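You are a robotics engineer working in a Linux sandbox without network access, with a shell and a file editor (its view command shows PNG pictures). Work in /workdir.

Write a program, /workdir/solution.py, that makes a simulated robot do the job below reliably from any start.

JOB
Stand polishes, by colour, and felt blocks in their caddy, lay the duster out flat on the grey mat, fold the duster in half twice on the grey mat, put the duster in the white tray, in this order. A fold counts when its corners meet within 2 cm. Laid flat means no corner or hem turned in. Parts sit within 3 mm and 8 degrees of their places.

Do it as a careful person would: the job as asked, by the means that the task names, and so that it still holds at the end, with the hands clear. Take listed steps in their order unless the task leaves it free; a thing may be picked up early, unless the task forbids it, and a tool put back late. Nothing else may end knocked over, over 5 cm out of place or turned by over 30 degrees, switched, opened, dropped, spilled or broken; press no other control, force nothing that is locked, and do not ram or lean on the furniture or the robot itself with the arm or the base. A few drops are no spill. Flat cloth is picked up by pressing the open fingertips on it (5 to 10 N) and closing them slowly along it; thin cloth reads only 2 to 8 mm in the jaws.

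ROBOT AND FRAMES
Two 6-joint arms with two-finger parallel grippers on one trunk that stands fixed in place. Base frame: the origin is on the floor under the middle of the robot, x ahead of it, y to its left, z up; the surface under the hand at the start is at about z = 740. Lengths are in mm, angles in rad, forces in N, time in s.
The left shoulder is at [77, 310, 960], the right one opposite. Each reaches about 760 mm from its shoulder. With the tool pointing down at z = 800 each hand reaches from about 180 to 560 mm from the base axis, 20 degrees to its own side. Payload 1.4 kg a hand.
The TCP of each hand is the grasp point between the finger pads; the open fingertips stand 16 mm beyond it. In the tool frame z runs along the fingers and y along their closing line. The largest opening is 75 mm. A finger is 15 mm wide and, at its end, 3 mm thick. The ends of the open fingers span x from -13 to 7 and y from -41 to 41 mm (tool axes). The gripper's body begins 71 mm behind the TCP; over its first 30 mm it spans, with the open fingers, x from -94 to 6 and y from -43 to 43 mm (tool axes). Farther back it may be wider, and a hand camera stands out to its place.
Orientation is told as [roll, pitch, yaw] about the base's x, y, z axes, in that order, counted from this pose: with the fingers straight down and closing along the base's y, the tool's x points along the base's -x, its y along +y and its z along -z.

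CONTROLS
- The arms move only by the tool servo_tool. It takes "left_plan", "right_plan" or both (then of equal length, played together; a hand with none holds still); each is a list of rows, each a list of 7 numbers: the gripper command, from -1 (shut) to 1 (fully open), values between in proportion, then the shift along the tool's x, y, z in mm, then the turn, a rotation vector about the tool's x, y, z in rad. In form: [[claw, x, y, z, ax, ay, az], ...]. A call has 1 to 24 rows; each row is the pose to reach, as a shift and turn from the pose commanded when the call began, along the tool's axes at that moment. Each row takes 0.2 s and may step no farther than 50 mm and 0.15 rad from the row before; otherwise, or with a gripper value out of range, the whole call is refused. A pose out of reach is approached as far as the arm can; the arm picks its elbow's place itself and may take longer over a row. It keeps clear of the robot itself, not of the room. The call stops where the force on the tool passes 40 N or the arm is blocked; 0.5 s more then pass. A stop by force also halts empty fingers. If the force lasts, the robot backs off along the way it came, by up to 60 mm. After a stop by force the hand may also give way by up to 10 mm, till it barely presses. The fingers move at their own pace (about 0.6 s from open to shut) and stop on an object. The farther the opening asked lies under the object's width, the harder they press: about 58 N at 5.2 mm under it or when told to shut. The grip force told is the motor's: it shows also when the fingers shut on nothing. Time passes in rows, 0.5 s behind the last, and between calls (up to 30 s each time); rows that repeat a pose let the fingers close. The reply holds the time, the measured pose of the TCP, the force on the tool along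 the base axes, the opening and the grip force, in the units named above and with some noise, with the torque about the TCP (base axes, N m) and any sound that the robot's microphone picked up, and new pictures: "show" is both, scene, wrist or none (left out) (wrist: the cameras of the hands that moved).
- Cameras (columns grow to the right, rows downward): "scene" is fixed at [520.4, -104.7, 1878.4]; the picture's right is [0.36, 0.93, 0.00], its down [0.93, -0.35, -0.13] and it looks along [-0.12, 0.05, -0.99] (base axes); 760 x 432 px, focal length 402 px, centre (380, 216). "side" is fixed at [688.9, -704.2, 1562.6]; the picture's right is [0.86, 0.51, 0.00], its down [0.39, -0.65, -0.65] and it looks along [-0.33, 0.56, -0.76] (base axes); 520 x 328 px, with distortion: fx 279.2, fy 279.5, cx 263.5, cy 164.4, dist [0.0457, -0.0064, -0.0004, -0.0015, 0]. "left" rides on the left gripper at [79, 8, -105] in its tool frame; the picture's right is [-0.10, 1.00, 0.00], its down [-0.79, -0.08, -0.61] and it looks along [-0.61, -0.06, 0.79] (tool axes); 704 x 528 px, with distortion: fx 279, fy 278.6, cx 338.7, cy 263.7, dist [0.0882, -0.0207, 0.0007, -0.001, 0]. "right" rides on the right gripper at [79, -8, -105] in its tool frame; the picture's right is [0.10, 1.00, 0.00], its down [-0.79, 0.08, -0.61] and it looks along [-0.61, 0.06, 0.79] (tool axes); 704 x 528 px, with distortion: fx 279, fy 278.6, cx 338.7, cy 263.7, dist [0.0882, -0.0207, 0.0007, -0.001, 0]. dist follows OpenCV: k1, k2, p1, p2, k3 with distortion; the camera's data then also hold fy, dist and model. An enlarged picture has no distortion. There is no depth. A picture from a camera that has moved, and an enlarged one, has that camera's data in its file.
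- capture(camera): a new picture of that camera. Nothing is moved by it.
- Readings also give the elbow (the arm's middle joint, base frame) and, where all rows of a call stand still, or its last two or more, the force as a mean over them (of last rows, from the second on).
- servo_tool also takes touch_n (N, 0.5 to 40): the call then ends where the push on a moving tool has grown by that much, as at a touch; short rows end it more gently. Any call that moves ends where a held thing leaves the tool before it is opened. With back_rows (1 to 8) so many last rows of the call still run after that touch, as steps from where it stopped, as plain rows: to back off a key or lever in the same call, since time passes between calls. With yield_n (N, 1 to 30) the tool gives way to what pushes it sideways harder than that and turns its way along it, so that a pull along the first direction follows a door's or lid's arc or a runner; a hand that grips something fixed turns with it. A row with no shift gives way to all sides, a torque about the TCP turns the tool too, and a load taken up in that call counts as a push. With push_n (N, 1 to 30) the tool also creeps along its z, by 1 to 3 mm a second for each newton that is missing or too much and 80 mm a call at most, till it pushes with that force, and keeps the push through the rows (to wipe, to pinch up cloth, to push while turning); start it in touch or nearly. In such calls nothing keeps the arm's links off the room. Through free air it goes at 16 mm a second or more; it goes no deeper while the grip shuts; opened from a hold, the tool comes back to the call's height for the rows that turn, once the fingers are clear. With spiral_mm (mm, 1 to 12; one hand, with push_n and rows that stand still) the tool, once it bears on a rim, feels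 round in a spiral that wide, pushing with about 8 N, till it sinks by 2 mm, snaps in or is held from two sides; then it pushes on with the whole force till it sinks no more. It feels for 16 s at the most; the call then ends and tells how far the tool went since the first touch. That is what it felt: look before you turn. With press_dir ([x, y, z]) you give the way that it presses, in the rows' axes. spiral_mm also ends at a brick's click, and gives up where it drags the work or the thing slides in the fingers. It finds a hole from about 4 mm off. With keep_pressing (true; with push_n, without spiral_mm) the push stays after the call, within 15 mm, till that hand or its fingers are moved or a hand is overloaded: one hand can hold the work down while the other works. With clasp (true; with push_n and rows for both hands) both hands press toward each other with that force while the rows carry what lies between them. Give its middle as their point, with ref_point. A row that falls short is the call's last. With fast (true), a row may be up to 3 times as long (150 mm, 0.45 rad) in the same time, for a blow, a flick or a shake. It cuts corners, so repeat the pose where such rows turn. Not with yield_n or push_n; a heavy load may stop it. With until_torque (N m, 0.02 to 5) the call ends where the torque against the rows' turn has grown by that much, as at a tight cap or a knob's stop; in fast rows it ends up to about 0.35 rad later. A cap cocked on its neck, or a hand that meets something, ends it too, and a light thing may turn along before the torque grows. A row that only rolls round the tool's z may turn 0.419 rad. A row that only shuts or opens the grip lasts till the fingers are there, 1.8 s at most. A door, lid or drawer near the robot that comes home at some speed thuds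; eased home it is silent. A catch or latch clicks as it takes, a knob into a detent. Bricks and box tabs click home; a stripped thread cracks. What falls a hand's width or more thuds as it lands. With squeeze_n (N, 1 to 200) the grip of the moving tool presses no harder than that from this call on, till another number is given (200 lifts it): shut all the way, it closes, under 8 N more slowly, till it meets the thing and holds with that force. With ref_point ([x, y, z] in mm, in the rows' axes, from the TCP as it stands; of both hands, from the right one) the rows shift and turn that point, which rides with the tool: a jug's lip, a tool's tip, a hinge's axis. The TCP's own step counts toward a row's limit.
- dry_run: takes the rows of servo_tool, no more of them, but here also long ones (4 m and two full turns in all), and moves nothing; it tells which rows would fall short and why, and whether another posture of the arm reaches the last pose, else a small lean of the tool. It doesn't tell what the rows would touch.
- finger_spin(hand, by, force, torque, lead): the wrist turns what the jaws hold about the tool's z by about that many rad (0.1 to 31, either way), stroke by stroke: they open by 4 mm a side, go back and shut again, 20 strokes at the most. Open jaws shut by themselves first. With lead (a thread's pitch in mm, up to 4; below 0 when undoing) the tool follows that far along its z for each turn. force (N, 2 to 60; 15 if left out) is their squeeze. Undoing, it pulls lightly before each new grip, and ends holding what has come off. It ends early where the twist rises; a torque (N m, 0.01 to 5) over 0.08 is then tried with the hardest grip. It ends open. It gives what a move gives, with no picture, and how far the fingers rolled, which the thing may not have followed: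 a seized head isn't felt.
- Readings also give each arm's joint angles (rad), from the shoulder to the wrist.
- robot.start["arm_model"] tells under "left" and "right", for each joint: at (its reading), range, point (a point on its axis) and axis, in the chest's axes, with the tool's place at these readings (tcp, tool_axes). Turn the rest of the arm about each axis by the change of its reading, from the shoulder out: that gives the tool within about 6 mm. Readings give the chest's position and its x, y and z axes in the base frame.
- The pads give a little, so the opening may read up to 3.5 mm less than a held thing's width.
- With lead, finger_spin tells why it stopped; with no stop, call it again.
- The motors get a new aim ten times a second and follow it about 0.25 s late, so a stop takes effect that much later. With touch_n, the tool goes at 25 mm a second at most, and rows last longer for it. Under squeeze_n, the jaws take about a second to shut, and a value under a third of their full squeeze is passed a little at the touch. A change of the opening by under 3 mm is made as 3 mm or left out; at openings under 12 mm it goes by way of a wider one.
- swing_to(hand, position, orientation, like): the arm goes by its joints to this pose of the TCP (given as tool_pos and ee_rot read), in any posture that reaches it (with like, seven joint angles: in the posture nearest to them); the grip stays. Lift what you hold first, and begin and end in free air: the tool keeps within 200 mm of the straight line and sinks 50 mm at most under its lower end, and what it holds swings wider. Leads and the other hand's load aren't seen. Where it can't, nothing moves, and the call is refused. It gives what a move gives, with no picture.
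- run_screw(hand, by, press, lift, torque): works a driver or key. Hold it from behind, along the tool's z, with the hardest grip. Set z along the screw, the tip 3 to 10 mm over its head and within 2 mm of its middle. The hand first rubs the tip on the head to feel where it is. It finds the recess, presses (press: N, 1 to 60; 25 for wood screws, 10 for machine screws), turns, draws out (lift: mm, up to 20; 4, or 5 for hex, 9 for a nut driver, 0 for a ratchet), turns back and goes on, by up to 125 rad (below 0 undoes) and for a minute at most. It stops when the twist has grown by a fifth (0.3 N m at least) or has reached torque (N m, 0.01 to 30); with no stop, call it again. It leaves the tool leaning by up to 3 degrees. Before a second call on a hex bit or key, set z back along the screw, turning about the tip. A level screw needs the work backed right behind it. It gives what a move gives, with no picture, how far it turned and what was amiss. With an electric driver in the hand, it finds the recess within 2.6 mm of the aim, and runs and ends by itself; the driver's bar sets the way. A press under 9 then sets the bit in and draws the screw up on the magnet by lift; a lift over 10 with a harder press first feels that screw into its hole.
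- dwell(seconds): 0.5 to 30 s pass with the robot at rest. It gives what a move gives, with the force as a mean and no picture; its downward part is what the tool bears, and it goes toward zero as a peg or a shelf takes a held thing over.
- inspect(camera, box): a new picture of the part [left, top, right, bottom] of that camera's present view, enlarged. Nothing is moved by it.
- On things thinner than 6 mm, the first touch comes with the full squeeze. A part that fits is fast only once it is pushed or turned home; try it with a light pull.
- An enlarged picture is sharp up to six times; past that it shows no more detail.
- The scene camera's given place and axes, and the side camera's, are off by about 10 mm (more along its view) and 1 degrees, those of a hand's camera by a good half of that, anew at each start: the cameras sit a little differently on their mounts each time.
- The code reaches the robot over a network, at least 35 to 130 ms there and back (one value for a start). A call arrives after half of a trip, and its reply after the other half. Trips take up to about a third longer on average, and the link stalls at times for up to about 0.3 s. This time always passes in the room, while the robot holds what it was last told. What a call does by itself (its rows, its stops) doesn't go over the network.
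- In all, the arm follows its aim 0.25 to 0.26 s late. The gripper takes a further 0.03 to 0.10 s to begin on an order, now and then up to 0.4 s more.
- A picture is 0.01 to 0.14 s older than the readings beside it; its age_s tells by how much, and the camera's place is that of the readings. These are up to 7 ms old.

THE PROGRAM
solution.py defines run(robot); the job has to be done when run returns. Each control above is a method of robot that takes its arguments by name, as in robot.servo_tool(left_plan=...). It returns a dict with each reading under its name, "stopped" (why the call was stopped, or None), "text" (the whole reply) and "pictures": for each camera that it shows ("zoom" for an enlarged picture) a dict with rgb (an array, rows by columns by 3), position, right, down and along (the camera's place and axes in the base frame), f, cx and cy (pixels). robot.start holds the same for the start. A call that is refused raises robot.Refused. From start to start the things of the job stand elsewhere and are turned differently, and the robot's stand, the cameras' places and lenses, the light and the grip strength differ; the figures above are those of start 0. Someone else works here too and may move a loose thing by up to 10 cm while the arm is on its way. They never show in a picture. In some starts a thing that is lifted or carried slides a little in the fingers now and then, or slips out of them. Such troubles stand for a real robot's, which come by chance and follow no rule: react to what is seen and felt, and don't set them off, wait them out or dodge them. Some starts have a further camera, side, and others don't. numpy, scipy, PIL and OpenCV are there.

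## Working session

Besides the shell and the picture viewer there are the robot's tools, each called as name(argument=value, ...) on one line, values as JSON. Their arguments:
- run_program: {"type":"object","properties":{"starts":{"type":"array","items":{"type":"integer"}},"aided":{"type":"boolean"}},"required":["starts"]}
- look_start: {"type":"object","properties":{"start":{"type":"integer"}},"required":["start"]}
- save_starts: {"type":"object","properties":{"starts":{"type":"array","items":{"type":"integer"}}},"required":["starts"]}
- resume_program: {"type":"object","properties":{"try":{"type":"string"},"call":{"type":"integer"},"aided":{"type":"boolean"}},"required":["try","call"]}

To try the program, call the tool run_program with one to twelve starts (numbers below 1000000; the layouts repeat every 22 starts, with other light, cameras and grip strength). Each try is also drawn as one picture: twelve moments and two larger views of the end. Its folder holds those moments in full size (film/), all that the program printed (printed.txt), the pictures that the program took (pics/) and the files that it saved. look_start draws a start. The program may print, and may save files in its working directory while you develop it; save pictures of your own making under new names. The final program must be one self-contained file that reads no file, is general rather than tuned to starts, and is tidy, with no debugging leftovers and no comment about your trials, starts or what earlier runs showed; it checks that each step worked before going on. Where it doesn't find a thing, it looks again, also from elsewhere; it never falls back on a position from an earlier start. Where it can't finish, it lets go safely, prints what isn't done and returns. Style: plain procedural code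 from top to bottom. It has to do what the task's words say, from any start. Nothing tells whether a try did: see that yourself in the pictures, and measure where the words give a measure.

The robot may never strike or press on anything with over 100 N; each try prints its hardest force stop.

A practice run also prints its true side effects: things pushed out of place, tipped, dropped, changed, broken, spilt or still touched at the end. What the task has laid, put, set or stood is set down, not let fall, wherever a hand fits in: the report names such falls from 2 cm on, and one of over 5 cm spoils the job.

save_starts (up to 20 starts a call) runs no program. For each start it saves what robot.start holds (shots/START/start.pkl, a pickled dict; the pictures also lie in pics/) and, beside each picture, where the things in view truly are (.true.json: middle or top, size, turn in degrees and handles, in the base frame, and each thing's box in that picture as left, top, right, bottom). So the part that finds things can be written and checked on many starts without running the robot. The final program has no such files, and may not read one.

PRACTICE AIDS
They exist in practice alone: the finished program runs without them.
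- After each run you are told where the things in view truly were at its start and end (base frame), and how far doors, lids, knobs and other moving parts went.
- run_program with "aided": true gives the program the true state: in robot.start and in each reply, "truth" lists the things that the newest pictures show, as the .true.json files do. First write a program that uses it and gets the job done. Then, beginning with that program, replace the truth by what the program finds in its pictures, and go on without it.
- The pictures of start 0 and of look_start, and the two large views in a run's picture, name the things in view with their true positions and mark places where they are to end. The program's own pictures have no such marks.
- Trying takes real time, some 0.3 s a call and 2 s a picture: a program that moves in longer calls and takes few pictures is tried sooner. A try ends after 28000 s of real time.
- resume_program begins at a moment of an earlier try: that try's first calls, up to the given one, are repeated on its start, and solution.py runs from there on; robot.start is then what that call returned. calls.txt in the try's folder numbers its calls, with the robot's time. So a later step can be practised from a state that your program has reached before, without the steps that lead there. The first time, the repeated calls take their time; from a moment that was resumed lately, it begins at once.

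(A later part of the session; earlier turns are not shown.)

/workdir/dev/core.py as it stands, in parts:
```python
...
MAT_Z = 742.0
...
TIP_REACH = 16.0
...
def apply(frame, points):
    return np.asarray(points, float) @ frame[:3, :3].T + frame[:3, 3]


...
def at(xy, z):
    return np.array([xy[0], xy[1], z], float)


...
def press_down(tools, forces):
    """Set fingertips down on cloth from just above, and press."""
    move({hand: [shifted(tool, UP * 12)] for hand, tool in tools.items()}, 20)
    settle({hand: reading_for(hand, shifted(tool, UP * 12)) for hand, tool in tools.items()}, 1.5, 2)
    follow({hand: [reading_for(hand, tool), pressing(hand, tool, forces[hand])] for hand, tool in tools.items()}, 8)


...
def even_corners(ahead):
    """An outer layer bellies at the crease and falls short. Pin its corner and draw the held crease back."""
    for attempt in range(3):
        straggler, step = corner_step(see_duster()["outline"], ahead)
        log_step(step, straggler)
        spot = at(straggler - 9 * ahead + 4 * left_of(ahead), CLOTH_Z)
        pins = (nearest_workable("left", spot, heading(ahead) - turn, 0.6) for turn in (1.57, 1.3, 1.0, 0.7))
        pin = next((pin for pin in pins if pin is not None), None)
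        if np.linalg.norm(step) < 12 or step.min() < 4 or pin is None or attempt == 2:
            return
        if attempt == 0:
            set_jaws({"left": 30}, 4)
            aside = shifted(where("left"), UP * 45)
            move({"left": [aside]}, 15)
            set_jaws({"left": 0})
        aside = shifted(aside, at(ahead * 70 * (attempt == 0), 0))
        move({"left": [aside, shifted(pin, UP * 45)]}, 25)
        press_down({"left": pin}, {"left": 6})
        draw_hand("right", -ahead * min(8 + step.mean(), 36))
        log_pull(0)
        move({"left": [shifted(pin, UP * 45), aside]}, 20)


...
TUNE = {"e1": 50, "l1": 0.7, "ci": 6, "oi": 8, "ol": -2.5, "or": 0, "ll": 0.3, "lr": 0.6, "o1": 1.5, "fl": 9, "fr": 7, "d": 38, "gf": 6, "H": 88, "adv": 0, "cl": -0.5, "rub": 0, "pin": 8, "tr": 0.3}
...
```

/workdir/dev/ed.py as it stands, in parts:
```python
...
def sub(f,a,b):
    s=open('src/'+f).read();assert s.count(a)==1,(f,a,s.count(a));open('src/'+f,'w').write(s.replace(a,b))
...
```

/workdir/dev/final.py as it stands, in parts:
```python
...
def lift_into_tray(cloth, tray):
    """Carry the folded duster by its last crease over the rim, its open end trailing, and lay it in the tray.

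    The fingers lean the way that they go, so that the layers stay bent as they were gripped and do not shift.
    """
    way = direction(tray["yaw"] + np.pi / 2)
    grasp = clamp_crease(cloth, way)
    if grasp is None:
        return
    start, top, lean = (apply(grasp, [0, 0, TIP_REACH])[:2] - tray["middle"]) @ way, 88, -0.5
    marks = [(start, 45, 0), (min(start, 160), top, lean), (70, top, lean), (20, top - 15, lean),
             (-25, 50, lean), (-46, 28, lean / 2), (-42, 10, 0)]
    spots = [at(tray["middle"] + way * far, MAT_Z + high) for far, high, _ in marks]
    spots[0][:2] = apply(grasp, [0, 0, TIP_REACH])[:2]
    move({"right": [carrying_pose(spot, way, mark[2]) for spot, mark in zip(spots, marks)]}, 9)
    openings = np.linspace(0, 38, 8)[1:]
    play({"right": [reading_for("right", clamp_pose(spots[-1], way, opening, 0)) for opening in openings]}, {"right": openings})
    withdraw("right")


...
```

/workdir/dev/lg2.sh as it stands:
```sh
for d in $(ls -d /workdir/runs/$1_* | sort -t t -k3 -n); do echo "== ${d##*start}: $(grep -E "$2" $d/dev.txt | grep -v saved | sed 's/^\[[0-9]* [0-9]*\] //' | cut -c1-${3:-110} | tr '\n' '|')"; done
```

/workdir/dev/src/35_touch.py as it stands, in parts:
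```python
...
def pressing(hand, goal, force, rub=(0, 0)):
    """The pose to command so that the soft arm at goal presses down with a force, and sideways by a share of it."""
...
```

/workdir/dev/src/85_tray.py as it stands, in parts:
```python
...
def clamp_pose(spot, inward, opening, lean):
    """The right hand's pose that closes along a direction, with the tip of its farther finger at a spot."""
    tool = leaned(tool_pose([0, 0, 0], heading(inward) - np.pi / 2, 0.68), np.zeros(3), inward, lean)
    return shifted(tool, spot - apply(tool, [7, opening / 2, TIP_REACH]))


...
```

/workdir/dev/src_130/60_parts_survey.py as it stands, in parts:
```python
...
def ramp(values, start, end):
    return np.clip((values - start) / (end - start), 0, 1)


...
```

```bash
cd /workdir/dev; cat src/50_calibration.py; grep -n "green" src/*.py; cat t_s.py; cat ed.py
```

```text
# ---------------------------------------------------------------- calibration

# Where the very ends of the open fingers show, in the tool frame.
TIP_MARK = np.array([7.0, 39.4, 16.0])


def mat_lines():
    """Points, directions and normals along the mat's edges and along its grid lines."""
    edges, grid = [], []
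    for turn in (rot(UP * k * np.pi / 2) for k in range(4)):
        edges += [[turn @ [MAT_HALF, a, 0], turn[:, 1], turn[:, 0]] for a in np.arange(-176, 177, 8)]
        grid += [[turn @ [g, a + part, 0], turn[:, 1], turn[:, 0]] for g in np.arange(20, 141, GRID_PITCH)
                 for a in np.arange(-180, 180, GRID_PITCH) for part in (10, 20, 30)]
    mat = STATE["mat"]
    return [(apply(mat, lines[:, 0]), lines[:, 1] @ mat[:3, :3].T, lines[:, 2] @ mat[:3, :3].T)
            for lines in (np.array(edges), np.array(grid))]


def search_mat(view, low, high, yaws):
    """The best place and turn of the mat's square in a view, and how well it matches."""
    step, half = 4.0, MAT_HALF + 28
    points = plan_grid(np.array(low) - half, np.array(high) + half, MAT_Z, step)
    plan, seen = from_above(view, greenness(log_colours(view)), points)
    seen &= clear_of_gripper(view, project(view, points))
    low_green, high_green = np.percentile(plan[seen], [15, 70])
    plan = (np.clip((plan - low_green) / max(high_green - low_green, 0.1), 0, 1) - 0.5) * seen
    offsets = plan_grid((-half, -half), (half + 1, half + 1), 0, step)
    best = (-np.inf,)
    for yaw in yaws:
        depth = np.abs(offsets @ rot(UP * yaw))[..., :2].max(-1) - MAT_HALF
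        pattern = np.sign(depth) * (np.abs(depth) < 20) - 0.1 * (depth < -20)
        match = cv2.matchTemplate(plan.astype(np.float32), pattern.astype(np.float32), cv2.TM_CCORR)
        row, column = np.unravel_index(match.argmax(), match.shape)
        score = 2 * match.max() / np.abs(pattern).sum()
        if score > best[0]:
            best = (score, flat_pose(points[row, column, :2] + half, MAT_Z, yaw))
    return best


def fit_to_mat(view, reach, prior):
    """Refit a view's pose to the mat; gives the fit's firmness, or None if it is poor."""
    logs = log_colours(view)
    green, light = greenness(logs), logs.mean(-1)
    edges, grid = mat_lines()

    def seek(within):
        findings = [(find_edges(view, green, *edges, within), 0.06)]
        if within < 8:
            findings.append((find_edges(view, light, *grid, within, ridge=True), 0.025))
        return strong(findings)

    stages = [(r, r / 2.5) for r in (24, 14, 9, 6, 4, 2.5, 2) if r <= reach]
    miss, hessian = fit_camera(view, seek, stages, np.array(prior))
    good = np.abs(miss) < 1
    return hessian if good.sum() > 110 and good.mean() > 0.7 else None


def calibrate_scene_camera():
    """Find the mat, which fixes the frame, and fit the scene camera's pose to it."""
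    for _ in range(3):
        picture = STATE["robot"].capture(camera="scene")["pictures"]["scene"]
        STATE["scene"] = dict(picture, pose=camera_pose(picture))
        score, STATE["mat"] = search_mat(STATE["scene"], (280, -350), (680, 450), np.radians(np.arange(-44, 45, 2)))
        middle = STATE["mat"][:2, 3]
        view = scene_view(middle - 205, middle + 205)
        if score > 0.3 and fit_to_mat(view, 14, [10, 10, 15, 0.02, 0.02, 0.02]) is not None:
            STATE["scene"]["pose"] = view["pose"]
            return
        travel({hand: tool_pose([150, SIDE[hand] * 480, 1000], SIDE[hand] * 0.9) for hand in HANDS})
    raise Unfinished("the grey mat was not found")


def finger_tips(views):
    """Pixels of the two open fingers' ends, from the mean of views with differing backgrounds."""
    light = np.log(np.mean([view["rgb"].mean(-1) for view in views], axis=0) + 4)
    tips = []
    for side in (1, -1):
        guess = project(views[0], TIP_MARK * [1, side, 1], ARMS[views[0]["hand"]]["told_mount"])
        left, top = np.round(guess).astype(int) - 30
        patch = cv2.resize(light[top:top + 60, left:left + 60], None, fx=4, fy=4, interpolation=cv2.INTER_CUBIC)
        dark = patch < (np.percentile(patch, 3) + np.median(patch[:60])) / 2
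        labels = cv2.connectedComponents(dark.astype(np.uint8))[1]
        bottom = labels[-1][labels[-1] > 0]
        if not len(bottom):
            return None
        rows, columns = np.nonzero(labels == np.bincount(bottom).argmax())
        end = rows < rows.min() + 10
        tips.append([left + (columns[end].mean() + 0.5) / 4 - 0.5, top + rows.min() / 4 - 0.5])
    return np.array(tips)


def fit_mount(hand, views):
    """Find where the hand's camera really sits relative to the fingers."""
    arm, tips = ARMS[hand], finger_tips(views)
    if tips is not None:
        marks = [TIP_MARK, TIP_MARK * [1, -1, 1]]
        prior = np.array([4, 4, 4, 0.006, 0.006, 0.006])
        fit = least_squares(lambda s: np.r_[
            (project(views[0], marks, nudged(arm["told_mount"], s)) - tips).ravel() / 0.5, s / prior], np.zeros(6))
        if fit.cost < 15:
            arm["mount"] = nudged(arm["told_mount"], fit.x)


def fit_arm(hand):
    """Fit the arm's errors to all sightings of its camera's true pose."""
    arm = ARMS[hand]

    def residuals(scaled):
        misses = [s["weight"] @ gap(s["pose"], true_pose(hand, s["joints"], scaled * ERROR_SCALE, s["torques"])
                                    @ arm["mount"]) for s in arm["sightings"]]
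        return np.r_[np.concatenate([m / (1 + m @ m / 40) ** 0.25 for m in misses]), scaled]

    arm["errors"] = least_squares(residuals, arm["errors"] / ERROR_SCALE, max_nfev=12).x * ERROR_SCALE


def add_sighting(view, hessian):
    """Keep a view's fitted pose as evidence of its arm's errors."""
    spread = np.linalg.inv(hessian) + np.diag(np.array([0.7, 0.7, 0.7, 0.003, 0.003, 0.003]) ** 2)
    ARMS[view["hand"]]["sightings"].append({
        "pose": view["pose"], "joints": view["joints"], "torques": weight_torques(view["hand"], view["joints"]),
        "weight": np.linalg.cholesky(np.linalg.inv(spread)).T})


def calibrate_arm(hand):
    """Look at the mat from a spread of postures and fit the arm's errors."""
    arm, side, middle = ARMS[hand], SIDE[hand], STATE["mat"][:2, 3]
    views = []
    for ahead, aside, height, turn, tilt in [
            (-80, 60, 945, 0.5, 0.0), (-120, 100, 900, 1.0, 0.0), (-110, -60, 860, 0.9, -0.1),
            (-10, -70, 860, -0.5, 0.3), (90, 0, 880, 0.0, 0.5), (70, 70, 870, 1.0, 0.3),
            (0, 40, 830, -0.9, 0.1), (-90, 40, 840, -0.2, 0.2), (-40, 80, 930, 0.4, 0.3)]:
        place = at(middle + [ahead, side * aside], height)
        yaw = heading(place - arm["points"][0]) + side * turn
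        travel({hand: raised(hand, tool_pose(place, yaw, tilt), height)})
        STATE["reply"] = STATE["robot"].dwell(seconds=0.5)
        view = hand_view(hand)
        views.append(view)
        if len(arm["sightings"]) < 2:
            yaws = yaw_of(STATE["mat"]) + np.radians(np.arange(-8, 9, 2))
            view["pose"] = STATE["mat"] @ inverse(search_mat(view, middle - 90, middle + 90, yaws)[1]) @ view["pose"]
            hessian = fit_to_mat(view, 24, [30, 30, 20, 0.08, 0.08, 0.08])
        else:
            hessian = fit_to_mat(view, 14, [8, 8, 8, 0.03, 0.03, 0.03])
        if hessian is not None:
            add_sighting(view, hessian)
            fit_arm(hand)
    if len(arm["sightings"]) < 4:
        raise Unfinished(f"the {hand} hand's camera could not make out the mat")
    fit_mount(hand, views)
    fit_arm(hand)
    park(hand)


def centre_frame():
    """Shift the common frame, first set by the scene camera, so that the arms' feet stand where they are told to."""
    back = -at(np.mean([arm["errors"][9:11] for arm in ARMS.values()], axis=0), 0)
    STATE["mat"] = shifted(STATE["mat"], back)
    for view in [STATE["scene"], *(sighting for arm in ARMS.values() for sighting in arm["sightings"])]:
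        view["pose"] = shifted(view["pose"], back)
    for arm in ARMS.values():
        arm["errors"][9:12] += back
src/40_camera.py:37:def greenness(logs):
src/50_calibration.py:23:    plan, seen = from_above(view, greenness(log_colours(view)), points)
src/50_calibration.py:25:    low_green, high_green = np.percentile(plan[seen], [15, 70])
src/50_calibration.py:26:    plan = (np.clip((plan - low_green) / max(high_green - low_green, 0.1), 0, 1) - 0.5) * seen
src/50_calibration.py:43:    green, light = greenness(logs), logs.mean(-1)
src/50_calibration.py:47:        findings = [(find_edges(view, green, *edges, within), 0.06)]
src/58_parts_models.py:3:COLOURS = ("red", "yellow", "green")
src/58_parts_models.py:16:SEATS = {"red": -92.0, "yellow": -40.0, "green": 12.0, "inner slot": 58.0, "outer slot": 98.0}
src/60_parts_survey.py:20:            "green": ramp(warm - 0.5 * sunny, -0.15, -0.32),
src/62_parts_planning.py:123:    for kind in ("felt", "yellow", "red", "green"):
import sys;sys.path.insert(0,'.')
from full import *
import json,glob
from PIL import Image
r='../runs/132_start249';load(None,r+'/cal.pkl');core.centre_frame() if 0 else None
f=r+'/pics/379_zoom.png';v=dict(json.load(open(f[:-4]+'.json')),rgb=np.array(Image.open(f).convert('RGB')));v['pose']=STATE['scene']['pose']
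cl=colour_classes(v);p=project(v,np.array([388,188,832.])+[-2,-3,0]);x,y=np.round(p).astype(int);print(p,cl['green'][y-8:y+9:2,x-8:x+9:2].round(1));L=log_colours(v)[y-2:y+3,x-2:x+3].mean((0,1));print(L)
c,l=find_parts(v,[k for k in SEATS if k!='green']);print(c[:3,3],[(p['kind'],p['frame'][:3,3],p['met']) for p in l])
for z in (740,742):
  for dx in (0,2): print(refined(v,{'kind':'green','frame':flat_pose([386+dx,185],z,0)})['met'])
cv2.imwrite('/workdir/out/a.png',cv2.resize(v['rgb'][max(y-60,0):y+60,x-80:x+80,::-1],None,fx=3,fy=3))
import re
def sub(f,a,b):
    s=open('src/'+f).read();assert s.count(a)==1,(f,a,s.count(a));open('src/'+f,'w').write(s.replace(a,b))
def cut(f,name,new=''):
    t=open('src/'+f).read()+'\n\nX';m=re.search(r'def %s\(.*?\n\n\n(?=\S)'%name,t,re.S);t=t[:m.start()]+(new+'\n\n\n' if new else '')+t[m.end():];open('src/'+f,'w').write(t[:-1].rstrip('\n')+'\n')
def app(f,t): open('src/'+f,'a').write(t)
```

```bash
cd /workdir/dev; sed -n 1,75p src/60_parts_survey.py; cat src/85_tray.py; cat t_k.py; python3 t_s.py
```

```text
# ---------------------------------------------------------------- finding the parts

PLAN_STEP = 1.5


def ramp(values, start, end):
    return np.clip((values - start) / (end - start), 0, 1)


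def colour_classes(view):
    """How much each pixel looks like each material; hues are counted from the bench's."""
    logs, middle = log_colours(view), STATE["mat"][:2, 3]
    hues = np.stack([logs[..., 0] - logs[..., 1], logs[..., 1] - logs[..., 2], logs.mean(-1)], -1)
    plan, seen = from_above(view, hues, plan_grid(middle + [-190, -600], middle + [300, 600], BENCH_Z, 10))
    bench = plan[seen & (plan[..., 0] < -0.08)]
    warm, sunny, light = np.moveaxis(hues - (np.median(bench, axis=0) if len(bench) else 0), -1, 0)
    grey = ramp(np.abs(warm - 0.18), 0.12, 0.07) * ramp(np.abs(sunny + 0.13), 0.14, 0.09)
    return {"red": ramp(warm - 1.2 * sunny, 0.45, 0.65) * ramp(sunny, 0.12, 0.04),
            "yellow": ramp(sunny - 0.4 * warm + 0.1 * ramp(light, 0.3, 0.7), 0.1, 0.22) * ramp(warm, 0.05, 0.2),
            "green": ramp(warm - 0.5 * sunny, -0.15, -0.32),
            "wood": ramp(warm, 0.28, 0.38) * ramp(sunny, -0.02, 0.06) * ramp(sunny, 0.5, 0.35),
            "grey": grey * ramp(light, -0.35, -0.1), "white": grey * ramp(light, 0.1, 0.4)}


def parts_area():
    middle = STATE["mat"][:2, 3]
    return middle + [-235, -40], middle + [260, 660]


def pattern_points(half, yaw, step=PLAN_STEP):
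    """The points of a square template, in the axes of a thing turned by yaw."""
    count = int(half / step) + 1
    return plan_grid([-count] * 2, [count + 1] * 2, 0, 1.0) @ rot(UP * yaw) * step


def mean_under(plan, pattern):
    return fftconvolve(plan.astype(np.float32), pattern[::-1, ::-1].astype(np.float32), "same") / int(pattern.sum())


def best_places(scores, points, least, apart):
    """Up to four peaks over a least score in a stack of score maps, as (score, map's index, place)."""
    top = scores.max(0)
    for _ in range(4):
        spot = np.unravel_index(top.argmax(), top.shape)
        if top[spot] > least:
            yield top[spot], scores[:, spot[0], spot[1]].argmax(), points[spot]
        top = np.where(np.linalg.norm(points - points[spot], axis=-1) < apart, -9, top)


def find_caddy(view, classes):
    """The caddy's frame, its x running from the red hole to the slots; or None."""
    step = 2 * PLAN_STEP
    points = plan_grid(*parts_area(), BENCH_Z + CADDY_SIZE[2], step)
    plans = {name: np.multiply(*from_above(view, classes[name], points)) for name in ("wood", *COLOURS)}
    solid, yaws, scores = sum(plans.values()).clip(0, 1), np.radians(np.arange(0, 180, 4)), []
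    for yaw in yaws:
        beyond = (np.abs(pattern_points(135, yaw, step)[..., :2]) - CADDY_SIZE[:2] / 2).max(-1)
        scores.append(mean_under(solid, beyond < 0) - 0.5 * mean_under(plans["wood"], (beyond > 2) & (beyond < 10)))

    def colours_met(frame):
        return sum(sample(classes[name], project(view, apply(frame, plan_grid(
            (SEATS[name] - 24, -24), (SEATS[name] + 24, 24), CADDY_SIZE[2], 2.0)))).mean() for name in COLOURS)

    for _, index, place in best_places(np.array(scores), points, 0.2, 15):
        guess = max((flat_pose(place, BENCH_Z, yaws[index] + turn) for turn in (0, np.pi)), key=colours_met)
        frame, met = fit_thing(view, {"kind": "caddy", "frame": guess}, [6, 6, 0.3, 0.001, 0.001, 0.04])
        if met > 0.55 and colours_met(frame) > 0.15:
            return flat_pose(frame[:2, 3], BENCH_Z, heading(frame[:3, 0]))
    return None


def lying_frame(middle, yaw, length, edgewise=False):
    """The frame of a part that lies with its top toward yaw, and its x (or else its y) upright."""
    turn = rot(UP * yaw) @ rot([0, np.pi / 2, 0]) @ rot(UP * np.pi / 2 * edgewise)
    return pose(turn, middle - turn[:, 2] * length / 2)


# ---------------------------------------------------------------- into the tray

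TRAY_HALF = 105.0
TRAY_RIM_Z = 765.0
STACK_Z = 747.0
SLIDE_OPENING = 26.0
TURN_OPENING = 60.0
SLIDE_FORCE = 8.0


def find_tray(view):
    """The middle and turn of the white tray in a scene view; or None."""
    middle, step = STATE["mat"][:2, 3], 2.0
    points = plan_grid(middle + [-200, -640], middle + [360, -60], TRAY_RIM_Z - 4, step)
    plan, seen = from_above(view, log_colours(view), points)
    pale = plan.min(-1)
    for lift in (0.55, 0.4, 0.7):
        mask = (seen & (pale > np.median(pale[seen]) + lift)).astype(np.uint8)
        for contour in cv2.findContours(mask, cv2.RETR_EXTERNAL, cv2.CHAIN_APPROX_NONE)[0]:
            place, size, turn = cv2.minAreaRect(points[contour[:, 0, 1], contour[:, 0, 0], :2].astype(np.float32))
            if np.abs(np.array(size) - 2 * TRAY_HALF).max() < 14:
                return {"middle": np.array(place), "yaw": wrapped(np.radians(turn), np.pi / 2)}
    return None


def see_tray():
    middle = STATE["mat"][:2, 3]
    for _ in range(3):
        tray = find_tray(scene_view(middle + [-200, -640], middle + [360, -60], TRAY_RIM_Z))
        if tray:
            return tray
    raise Unfinished("the tray is not to be seen")


def in_tray(points, tray, margin=0):
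    return np.abs((points - tray["middle"]) @ rot(UP * tray["yaw"])[:2, :2]).max() < TRAY_HALF - margin


def last_crease(cloth, inward):
    """The side of the folded duster whose inward normal is nearest to a direction."""
    return max(cloth["sides"], key=lambda side: middle_of(side)[1] @ inward)


def turning_path(hand, middle, shift, turn, swing, opening):
    """Poses for open fingertips that shift and turn the folded duster under them."""
    lever = 15 * unit(ARMS[hand]["points"][0, :2] - middle - shift)
    yaw = bearing_to(hand, middle + shift) + swing
    return [nearest_workable(hand, at(middle + shift * part + rot(UP * turn * (part - 1))[:2, :2] @ lever, STACK_Z),
                             yaw + turn * (part - 1), 0.35, opening) for part in np.linspace(0, 1, 7)]


def bring_to_rim(tray, inward):
    """Slide the folded duster to the tray's left rim, its last crease leading.

    `inward` points from that crease into the duster. Each turn is kept so small
    that the crease is known again afterwards, however little the duster followed.
    """
    way, limits = direction(tray["yaw"] + np.pi / 2), STATE["mat"][:2, 3] + np.array([1, -1]) * (MAT_HALF - 42)
    goal = tray["middle"] + way * max(TRAY_HALF + 53, (limits[1] - tray["middle"][1]) / way[1])
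    goal[0] = min(goal[0], limits[0])
    for _ in range(9):
        cloth = see_duster()
        edge, inward = middle_of(last_crease(cloth, inward))
        turn = wrapped(heading(way) - heading(inward), 2 * np.pi)
        shift = goal + way * DUSTER_SIZE / 4 - cloth["middle"]
        log_slide(turn, shift)
        if abs(turn) < 0.14 and abs(shift @ left_of(way)) < 14 and abs(shift @ way) < 35 and on_mat([edge], 24):
            return cloth
        on_the_spot = abs(turn) > 0.5
        turn = np.clip(turn, -1.05, 1.05)
        wishes = [(0, turn), (-0.1, turn), (0, turn / 2)] if on_the_spot else [(1, turn), (0.6, turn), (0.5, 0)]
        opening = TURN_OPENING if on_the_spot else SLIDE_OPENING
        for (share, angle), hand, swing in itertools.product(wishes, HANDS[::-1], (0, 0.3, -0.3, 0.6)):
            path = turning_path(hand, cloth["middle"], share * shift, angle, swing + angle / 2 * on_the_spot, opening)
            if whole({hand: path}):
                stroke({hand: path}, opening, SLIDE_FORCE)
                inward = direction(heading(inward) + 0.6 * angle)
                break
    raise Unfinished("the folded duster could not be slid to the tray")


def clamp_pose(spot, inward, opening, lean):
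    """The right hand's pose that closes along a direction, with the tip of its farther finger at a spot."""
    tool = leaned(tool_pose([0, 0, 0], heading(inward) - np.pi / 2, 0.68), np.zeros(3), inward, lean)
    return shifted(tool, spot - apply(tool, [7, opening / 2, TIP_REACH]))


def clamp_crease(cloth, way):
    """Hold the folded duster down with one finger while the other sweeps its last crease up against it."""
    edge, inward = middle_of(last_crease(cloth, way))
    openings = np.r_[np.arange(TUNE["d"] + 14, 0, -4.0), 0, 0]
    depths = TUNE["d"] + TUNE["adv"] * (1 - openings / openings[0])
    tools = [clamp_pose(at(edge + depth * inward, MAT_Z + 4), inward, opening, min(0.4, np.arcsin(4 / opening)))
             for depth, opening in zip(depths, np.maximum(openings, 6))]
    if not workable("right", [tools[0], tools[-1]], openings[0]):
        raise Unfinished("the folded duster lies out of reach")
    firsts, spot = {"right": tools[0]}, at(edge + 122 * inward, STACK_Z)
    for swing in (0.8, 1.0, 0.6, 1.2):
        pin = nearest_workable("left", spot, bearing_to("left", spot) - swing, 0.7)
        if TUNE["pin"] and pin is not None and gap_between_arms({"left": pin, "right": tools[0]}, openings[0]) > 15:
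            firsts["left"] = pin
            break
    if not come_over(cloth, firsts, openings[0]):
        return None
    set_jaws({hand: openings[0] * (hand == "right") for hand in firsts})
    press_down(firsts, {"right": TUNE["gf"], "left": TUNE["pin"]})
    play({"right": [pressing("right", tool, TUNE["gf"], TUNE["rub"] * inward) for tool in tools]}, {"right": openings})
    move({hand: [shifted(tool, UP * 15)] for hand, tool in dict(firsts, right=tools[-1]).items()}, 9)
    if "left" in firsts:
        withdraw("left")
    log_clamp(len(firsts))
    if has_cloth("right"):
        return tools[-1]
    let_go("right")
    return None


def carrying_pose(spot, way, lean):
    """The clamping pose at a spot whose lean is the nearest to the wish that the arm can reach."""
    tools = [clamp_pose(spot, way, 6, lean + change) for change in sorted(np.arange(-0.5, 0.81, 0.1), key=abs)]
    return next((tool for tool in tools if in_reach("right", tool)), tools[0])


def lift_into_tray(cloth, tray):
    """Carry the folded duster by its last crease over the rim, its open end trailing, and lay it in the tray.

    The fingers lean the way that they go, so that the layers stay bent as they were gripped and do not shift.
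    """
    way = direction(tray["yaw"] + np.pi / 2)
    grasp = clamp_crease(cloth, way)
    if grasp is None:
        return
    start, top, lean = (apply(grasp, [0, 0, TIP_REACH])[:2] - tray["middle"]) @ way, TUNE["H"], TUNE["cl"]
    marks = [(start, 45, 0), (min(start, 160), top, lean), (70, top, lean), (20, top - 15, lean),
             (-25, 50, lean), (-46, 28, lean / 2), (-42, 10, 0)]
    spots = [at(tray["middle"] + way * far, MAT_Z + high) for far, high, _ in marks]
    spots[0][:2] = apply(grasp, [0, 0, TIP_REACH])[:2]
    move({"right": [carrying_pose(spot, way, mark[2]) for spot, mark in zip(spots, marks)]}, 9)
    log_clamp()
    openings = np.linspace(0, 38, 8)[1:]
    play({"right": [reading_for("right", clamp_pose(spots[-1], way, opening, 0)) for opening in openings]}, {"right": openings})
    withdraw("right")


def put_in_tray():
    inward = direction(0)
    for _ in range(4):
        tray = see_tray()
        lift_into_tray(bring_to_rim(tray, inward), tray)
        inward = direction(tray["yaw"] + np.pi / 2)
        cloth = see_duster()
        if in_tray(cloth["middle"], tray):
            if not (in_tray(cloth["outline"], see_tray()) and is_folded(cloth, DUSTER_SIZE / 2, DUSTER_SIZE / 2)):
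                raise Unfinished("the duster does not lie neatly in the tray")
            return
    raise Unfinished("the hand gets no hold of the folded duster")
import sys;sys.path.insert(0,'.')
from full import *
import json,glob,re,pickle
from PIL import Image
from mont import *
def samples():
  for r in sorted(glob.glob('../runs/1[23][0-9]_*')):
    if r.endswith('start10') and '120' not in r or '130_' in r: continue
    try: L=open(r+'/dev.txt').read().split('\n')
    except: continue
    k=[i for i,l in enumerate(L) if '] F2' in l]
    if not k: continue
    tk=[l for l in L[:k[0]] if 'TK r' in l][-1];n=int(tk[1:].split()[0]);F=[int(x) for x in re.findall(r'-?\d+',L[k[0]].split('F2')[1])]
    if F[6]>60: continue
    load(None,r+'/turned.pkl');fs=sorted(glob.glob(r+'/pics/*_right.png'));f=fs[-1]
    v=dict(json.load(open(f[:-4]+'.json')),rgb=np.array(Image.open(f).convert('RGB')),hand='right');a=ARMS['right']
    T=camera_pose(v)@inverse(a['told_mount']);q=ideal_joints('right',T,first_guess('right',T))[0];W=true_pose('right',q);v['pose']=W@a['mount']
    yield r[-12:].replace('_start',' '),v,W,F,[int(x) for x in re.findall(r'-?\d+',tk.split('TK r')[1])[:6]]
if __name__=='__main__':
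  S=list(samples());pickle.dump(S,open('tk.pkl','wb'));print(len(S));ims=[];lab=[]
  for n,v,W,F,tk in S[-6:]:
    fr=flat_pose(apply(W,tip_point(1)),0,yaw_of(W));im,ok=from_above(v,v['rgb'],apply(fr,plan_grid((-30,-185),(230,186),745,1.)))
    ims+=[cv2.resize(v['rgb'][...,::-1],(371,260)),(im*ok[...,None])[...,::-1].astype(np.uint8)];lab+=[n,str(F[:6])]
  mont(ims[:8],4,'/workdir/out/a.png',1,lab[:8])
[292. 101.] [[0. 0. 0. 0. 0. 0. 0. 0. 0.]
 [0. 0. 0. 0. 0. 0. 0. 0. 0.]
 [0. 0. 0. 0. 0. 0. 0. 0. 0.]
 [0. 0. 0. 0. 0. 0. 0. 0. 0.]
 [0. 0. 0. 0. 0. 0. 0. 0. 0.]
 [0. 0. 0. 0. 0. 0. 0. 0. 0.]
 [0. 0. 0. 0. 0. 0. 0. 0. 0.]
 [0. 0. 0. 0. 0. 0. 0. 0. 0.]
 [0. 0. 0. 0. 0. 0. 0. 0. 0.]]
[5.2 5.4 5.2]
[577.8 477.5 740. ] []
0.7946092604028062
0.794190673510732
0.7934050610985193
0.7931104535675573
```

```bash
cd /workdir/dev; cat > p1.py <<'E'
from ed import *
sub('50_calibration.py','prior = np.array([4, 4, 4, 0.006, 0.006, 0.006])','prior = np.array([5, 5, 5, 0.008, 0.008, 0.008])')
sub('50_calibration.py','fit.cost < 15','fit.cost < 50')
sub('60_parts_survey.py','"green": ramp(warm - 0.5 * sunny, -0.15, -0.32),','"green": np.maximum(ramp(warm - 0.5 * sunny, -0.15, -0.32), ramp(warm, 0.1, 0.03) * ramp(light, 0.25, 0.45)),')
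sub('85_tray.py','''    depths = TUNE["d"] + TUNE["adv"] * (1 - openings / openings[0])
    tools = [clamp_pose(at(edge + depth * inward, MAT_Z + 4), inward, opening, min(0.4, np.arcsin(4 / opening)))
             for depth, opening in zip(depths, np.maximum(openings, 6))]''','''    tools = [clamp_pose(at(edge + CLAMP_DEPTH * inward, MAT_Z + 4), inward, opening, min(0.4, np.arcsin(4 / opening)))
             for opening in np.maximum(openings, 6)]''')
sub('85_tray.py','np.arange(TUNE["d"] + 14, 0, -4.0)','np.arange(CLAMP_DEPTH + 14, 0, -4.0)')
sub('85_tray.py','SLIDE_FORCE = 8.0\n','SLIDE_FORCE = 8.0\nCLAMP_DEPTH = 38.0\nCLAMP_FORCES = {"right": 6.0, "left": 8.0}\n')
sub('85_tray.py','if TUNE["pin"] and pin is not None','if pin is not None')
sub('85_tray.py','press_down(firsts, {"right": TUNE["gf"], "left": TUNE["pin"]})','press_down(firsts, CLAMP_FORCES)')
sub('85_tray.py','pressing("right", tool, TUNE["gf"], TUNE["rub"] * inward)','pressing("right", tool, CLAMP_FORCES["right"])')
sub('85_tray.py','''start, top, lean = (apply(grasp, [0, 0, TIP_REACH])[:2] - tray["middle"]) @ way, TUNE["H"], TUNE["cl"]''','''start, top, lean = (apply(grasp, [0, 0, TIP_REACH])[:2] - tray["middle"]) @ way, 88, -0.5''')
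E
python3 p1.py; python3 mk.py; python3 t_s.py | tail -8; cat src/20_arm.py | sed -n 60,130p; cat src/35_touch.py; cat src/30_motion.py
```

```text
2269 lines; dup set() unused [] undefined set()
 [0.  0.  0.  0.  0.  0.  0.  0.  0. ]
 [0.  0.  0.  0.  0.  0.  0.  0.  0. ]]
[5.2 5.4 5.2]
[577.8 477.5 740. ] [('green', array([384.3, 184.7, 740. ]), np.float64(0.7948385721998753))]
0.7946092604028062
0.794190673510732
0.7934050610985193
0.7931104535675573
def ideal_joints(hand, goal, q):
    """Joint angles of the ideal arm for a pose, and whether they reach it."""
    low, high = ARMS[hand]["range"].T
    last = np.inf
    for _ in range(30):
        tool, points, axes = chain(hand, q)
        miss = gap(tool, goal) * [1, 1, 1, 200, 200, 200]
        size = np.linalg.norm(miss)
        if size < 0.05 or abs(last - size) < 0.002 * size:
            break
        last = size
        jacobian = np.vstack([np.cross(axes, tool[:3, 3] - points).T, 200 * axes.T])
        step = np.linalg.solve(jacobian.T @ jacobian + 16 * np.eye(6), jacobian.T @ miss)
        q = np.clip(q + step * min(1, 0.5 / np.abs(step).max()), low, high)
    return q, size < 0.3


def first_guess(hand, goal):
    arm = ARMS[hand]
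    bearing = heading(apply(goal, WRIST) - arm["points"][0])
    home = heading(arm["points"][3] - arm["points"][0])
    swivel = arm["zero"][0] + (bearing - home) * arm["axes"][0, 2]
    twist = np.clip(wrapped(yaw_of(goal) - bearing) * arm["axes"][5, 2], -1.9, 1.9)
    return np.array([swivel, 0.7, 1.6, 0.7, np.pi / 2, twist])


def joints_for(hand, goal, q=None):
    """Joint readings that truly put the tool at goal, and whether it is in reach."""
    q, reached = ideal_joints(hand, goal, first_guess(hand, goal) if q is None else q)
    for _ in range(3):
        aim = chain(hand, q)[0] @ inverse(true_pose(hand, q)) @ goal
        q, reached = ideal_joints(hand, aim, q)
    return q, reached


def joint_margin(hand, q):
    """Distance (rad) to the nearest joint stop or to the stretched elbow."""
    low, high = ARMS[hand]["range"].T
    return min((q - low).min(), (high - q).min(), q[2] - 0.42)


def in_reach(hand, tool, margin=0.04):
    wrist = apply(tool, WRIST) - ARMS[hand]["points"][0]
    radial = at(unit(wrist[:2]), 0)
    last_link = unit(radial * (tool[:3, 2] @ radial) + UP * tool[2, 2])
    if np.linalg.norm(wrist - 74 * last_link - 20 * radial - 41 * UP) > 540:
        return False
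    q, reached = joints_for(hand, tool)
    return reached and joint_margin(hand, q) > margin


def read_joints(hand):
    reply = STATE["reply"]
    q = np.array(reply[hand + "_joint angles"])[JOINTS]
    tool = chain(hand, q)[0]
    place = 0.3 * tool[:3, 3] + 0.7 * np.array(reply[hand + "_tool_pos"])
    return ideal_joints(hand, pose(tool[:3, :3], place), q)[0]


def read_pose(hand):
    return chain(hand, read_joints(hand))[0]


def where(hand):
    return true_pose(hand, read_joints(hand))


def width(hand):
    return STATE["reply"][hand + "_gripper_width"]


JOINT_STIFFNESS = np.array([75.0, 75.0, 80.0, 10.0, 10.0, 10.0])


def tip_point(tilt):
    """The lowest point of the fingertips, in the tool frame."""
    return np.array([7 * np.clip(tilt / 0.1, -1, 1), 0, TIP_REACH])


def tip_pose(place, yaw, tilt):
    """The tool pose that puts the lowest point of the fingertips at a place."""
    tool = tool_pose([0, 0, 0], yaw, tilt)
    return shifted(tool, place - apply(tool, tip_point(tilt)))


def pressing(hand, goal, force, rub=(0, 0)):
    """The pose to command so that the soft arm at goal presses down with a force, and sideways by a share of it."""
    q = joints_for(hand, goal)[0]
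    tool, points, axes = chain(hand, q)
    torques = np.cross(axes, apply(tool, [0, 0, TIP_REACH]) - points) @ (at(rub, -1) * force - UP * ARMS[hand]["friction"]) / 1000
    return chain(hand, q + torques / JOINT_STIFFNESS)[0]


# ---------------------------------------------------------------- motion

def play(aims, openings=None, **options):
    """Send rows of reading-frame poses, 24 to a call; tell why they stopped, if so.

    A stop only because a held thing shifted or left is passed over: what the
    fingers hold is judged from their opening and from pictures.
    """
    count, first, stalls = len(next(iter(aims.values()))), 0, 0
    while first < count:
        if not within_a_row(aims, first):
            follow({hand: [frames[first]] for hand, frames in aims.items()}, 20)
            if not within_a_row(aims, first):
                return "the arm does not get there"
        plans, last = {}, min(first + 24, count) - 1
        for hand, frames in aims.items():
            arm = ARMS[hand]
            jaws = openings[hand] if openings else [arm["opening"]] * count
            steps = [inverse(arm["command"]) @ frame for frame in frames[first:last + 1]]
            plans[hand + "_plan"] = [
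                [float(np.clip(2 * jaw / FULL_OPENING - 1, -1, 1)), *step[:3, 3].round(3).tolist(),
                 *rot_vector(step[:3, :3]).round(5).tolist()] for jaw, step in zip(jaws[first:], steps)]
        reply = STATE["reply"] = STATE["robot"].servo_tool(**plans, **options)
        stop = reply["stopped"]
        row = re.search(r"row (\d+)", stop or "")
        last = min(last, first + int(row.group(1)) - 1) if row else last
        for hand, frames in aims.items():
            fell_short = re.search(hand + r" hand out of reach.*row %d\b" % (last - first + 1), reply["text"])
            lag = np.linalg.norm(gap(read_pose(hand), frames[last]) * [1, 1, 1, 120, 120, 120])
            astray = lag > 60 and frames[last][2, 3] > BENCH_Z
            ARMS[hand]["command"] = read_pose(hand) if stop or fell_short or astray else frames[last]
            if openings:
                ARMS[hand]["opening"] = openings[hand][last]
        stalled = stop and "was blocked;" in stop and not options
        stalls += bool(stalled)
        if stop and "left the tool" not in stop and not (stalled and stalls < 2):
            return stop
        first = last + 1
    return None


def within_a_row(aims, row):
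    return all(rows_between(ARMS[hand]["command"], frames[row], 47) <= 1 for hand, frames in aims.items())


def rows_between(start, end, speed):
    step = gap(start, end)
    return max(np.linalg.norm(step[:3]) / speed, np.linalg.norm(step[3:]) / (0.045 + speed * 0.002))


def follow(paths, speed=30.0, **options):
    """Run through reading-frame poses at about speed mm a row, easing in and out."""
    paths = {hand: [ARMS[hand]["command"], *frames] for hand, frames in paths.items()}
    legs = np.max([[rows_between(a, b, speed) for a, b in zip(frames, frames[1:])]
                   for frames in paths.values()], axis=0) + 1e-6
    marks = np.r_[0, np.cumsum(legs)]
    rows = int(np.ceil(marks[-1] + 1.4))
    pace = np.minimum(1, np.minimum(np.arange(rows) + 1, rows - np.arange(rows)) / 2.5)
    places = np.interp(np.cumsum(pace) / pace.sum() * marks[-1], marks, np.arange(len(marks)))
    spots = [(min(int(p), len(legs) - 1), p - min(int(p), len(legs) - 1)) for p in places]
    return play({hand: [blend(frames[i], frames[i + 1], share) for i, share in spots]
                 for hand, frames in paths.items()}, **options)


def reading_for(hand, goal):
    """The pose to command so that the tool truly comes to goal."""
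    q = joints_for(hand, goal)[0]
    return chain(hand, q)[0] @ inverse(true_pose(hand, q)) @ goal


def move(paths, speed=30.0, **options):
    """Move one hand or both in straight lines through true poses."""
    return follow({hand: [reading_for(hand, goal) for goal in goals]
                   for hand, goals in paths.items()}, speed, **options)


def travel(goals, speed=40.0):
    """Move through free air by the joints, never lower than the lower end."""
    paths = {}
    for hand, goal in goals.items():
        start, end = read_joints(hand), joints_for(hand, goal)[0]
        frames = [chain(hand, start + (end - start) * share)[0] for share in np.linspace(0, 1, 9)]
        floor = min(frames[0][2, 3], frames[-1][2, 3])
        paths[hand] = [shifted(frame, UP * max(0, floor - frame[2, 3])) for frame in frames[1:]]
    return follow(paths, speed)


def settle(aims, within=0.8, tries=5):
    """Work against the joints' friction until the readings meet the aims."""
    for _ in range(tries):
        misses = {hand: gap(read_pose(hand), aim) for hand, aim in aims.items()}
        misses = {hand: miss for hand, miss in misses.items()
                  if np.linalg.norm(miss * [1, 1, 0.6, 60, 60, 60]) > within}
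        if not misses or play({hand: [nudged(ARMS[hand]["command"], np.clip(miss, -SMALL_STEP, SMALL_STEP))]
                               for hand, miss in misses.items()}):
            return


def set_jaws(openings, rows=1, **options):
    """Bring the fingers to these openings over so many rows, the tools at rest."""
    ramps = {hand: [*np.linspace(ARMS[hand]["opening"], opening, rows + 1)[1:], opening]
             for hand, opening in openings.items()}
    return play({hand: [ARMS[hand]["command"]] * (rows + 1) for hand in openings}, ramps, **options)


def park(*hands):
    """Fold arms back beside the robot's plate, out of the scene camera's way."""
    rises = {hand: where(hand) for hand in hands if where(hand)[2, 3] < 925}
    if rises:
        travel({hand: raised(hand, tool, 935) for hand, tool in rises.items()})
    travel({hand: true_pose(hand, np.array([-SIDE[hand] * 1.2, -0.3, 2.0, 1.3, np.pi / 2, 0])) for hand in hands})


def raised(hand, tool, height):
    """The pose straight above, drawn toward or away from the shoulder as far as reach demands."""
    inward = at(unit(ARMS[hand]["points"][0, :2] - tool[:2, 3]), 0)
    goals = [shifted(tool, UP * (height - tool[2, 3]) + inward * back) for back in sorted(range(195, -91, -15), key=abs)]
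    return next((goal for goal in goals if in_reach(hand, goal, 0.03)), goals[0])
```

```bash
cd /workdir/dev; sh lg2.sh 132 "VAR|LAY|TB0|TK| S |F2|TR " 100
```

```text
== 220: [- 0] VAR {'oi': 8}|
== 230: [- 0] VAR {'oi': 6}|LAY lp 0.981|TK r [13, 16] [133, -135] 2.6|TK l [18, 12] [129, -134] 2.3|TB0 [[-4, -5], [-3, 1]]|TK r [10, 14] [131, 136, -136, -136] 3.2|S [8, 6] TF -13,-14 5,-7 -2,-12 =19 W (2.2, 3.1)|F2 -13,-13 2,-7 -6,-12 =18|TR -13,-15 1,-3 -5,-9 =20 box [[-94, -74], [65, 80]] tray [0, 0]|
== 231: [- 0] VAR {'oi': 8}|LAY lldppppppppp 0.949|TK l [17, 15] [123, -131] 2.0|LAY ppp 0.961|TK l [16, 14] [125, -129] 2.7|LAY pp 0.968|LAY p 0.973|TK l [22, 14] [123, -131] 2.7|LAY ppp 0.964|TK l [18, 14] [123, -132] 2.7|
== 233: [- 0] VAR {'oi': 6}|LAY ldpp 0.983|TK r [12, 17] [135, -135] 2.9|TK l [13, 16] [130, -133] 2.0|TB0 [[-5, -3], [-5, 1]]|TK r [10, 18] [132, 135, -135, -136] 3.8|S [0, 0] BF -7,-12 4,-21 2,-11 =21 W (1.7, 2.3)|F2 -7,-13 4,-22 2,-12 =22|TR -4,-15 6,-27 5,-19 =27 box [[-89, -77], [76, 84]] tray [0, 0]|
== 238: [- 0] VAR {'oi': 8}|LAY ldp 0.981|TK r [18, 25] [131, -135] 2.5|TK l [14, 14] [129, -131] 2.1|TB0 [[-7, -5], [-7, -2]]|TB0 [[-7, -6], [-4, 2]]|TK r [4, 13] [143, 145, -145, -120] 2.1|S [47, 28] TF 19,-137 67,70 -29,-164 =253 W (2.1, 2.1)|S [49, 24] TF 8,-140 67,64 -41,-163 =252|S [1, 1] TN -32,-143 63,49 -72,-146 =237|F2 -31,-143 64,49 -71,-155 =245|
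== 240: [- 0] VAR {'oi': 6}|LAY ldppp 0.945|TK r [9, 16] [134, -133] 2.0|TK l [17, 8] [126, -135] 2.0|TB0 [[-2, -22], [-1, -2]]|TK r [11, 14] [133, 134, -133, -132] 4.1|S [22, 15] TN -18,-26 5,-11 -3,-16 =31 W (2.0, 4.1)|S [8, 7] TN -6,-19 2,-11 -4,-15 =20|F2 -7,-19 2,-11 -4,-15 =21|TR -4,-22 5,-8 1,-12 =22 box [[-75, -69], [78, 91]] tray [0, 0]|
== 241: [- 0] VAR {'oi': 8}|LAY ldp 0.980|TK r [11, 16] [135, -136] 2.5|TK l [13, 16] [130, -132] 2.6|TB0 [[-4, -5], [-4, 0]]|TK r [10, 14] [131, 137, -136, -136] 5.2|S [30, 19] TN -24,-23 5,-5 -2,-7 =34 W (1.8, 5.0)|S [11, 9] TN -7,-14 3,-6 -2,-6 =16|S [11, 11] TN -7,-13 2,-4 -3,-6 =15|F2 -7,-13 3,-4 -2,-6 =15|TR -7,-15 2,-1 -2,1 =16 box [[-86, -84], [72, 76]] tray [0, 0]|
== 245: [- 0] VAR {'oi': 8}|
== 247: [- 0] VAR {'oi': 8}|LAY ldp 0.979|TK r [14, 21] [133, -133] 1.9|TK l [18, 16] [129, -130] 2.3|TB0 [[-2, -6], [-3, 1]]|TK r [9, 79] [130, 134, -129, -132] 3.0|TB0 [[3, -7], [4, 1]]|TK r [10, 13] [131, 128, -128, -130] 4.9|S [8, 4] TF -7,-3 3,-16 -4,-19 =20 W (1.9, 4.6)|F2 -7,-3 4,-16 -3,-19 =19|TR -8,-6 3,-2 -12,-9 =17 box [[-82, -74], [88, 85]] tray [0, 0]|
== 248: [- 0] VAR {'oi': 8}|LAY ldp 0.973|TK r [10, 16] [133, -135] 2.1|TK l [13, 12] [131, -132] 2.7|TB0 [[-3, -5], [-4, -1]]|TK r [7, 21] [130, 135, -136, -134] 5.2|S [16, 15] TN -17,-16 4,10 -5,12 =34 W (3.8, 5.0)|S [10, 19] TN -5,-12 6,8 -3,10 =24|S [10, 18] TN -4,-12 8,8 -2,10 =23|F2 -4,-12 7,7 -2,10 =22|TR -3,-15 5,9 -5,7 =25 box [[-89, -84], [67, 86]] tray [0, 0]|
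== 249: [- 0] VAR {'oi': 6}|
== 257: [- 0] VAR {'oi': 8}|LAY ldppp 0.963|TK r [10, 15] [134, -136] 2.7|TK l [15, 16] [129, -128] 2.4|TB0 [[-2, -3], [-2, 3]]|TK r [5, 11] [130, 136, -134, -136] 3.0|S [13, 13] TN -8,-11 4,2 -4,-5 =18 W (3.0, 2.7)|S [11, 14] TN -5,-12 5,1 -2,-4 =16|S [11, 13] TN -5,-12 6,1 -1,-3 =17|F2 -6,-12 5,1 -2,-3 =17|TR -6,-13 4,2 -7,4 =19 box [[-86, -83], [71, 78]] tray [0, 0]|
```

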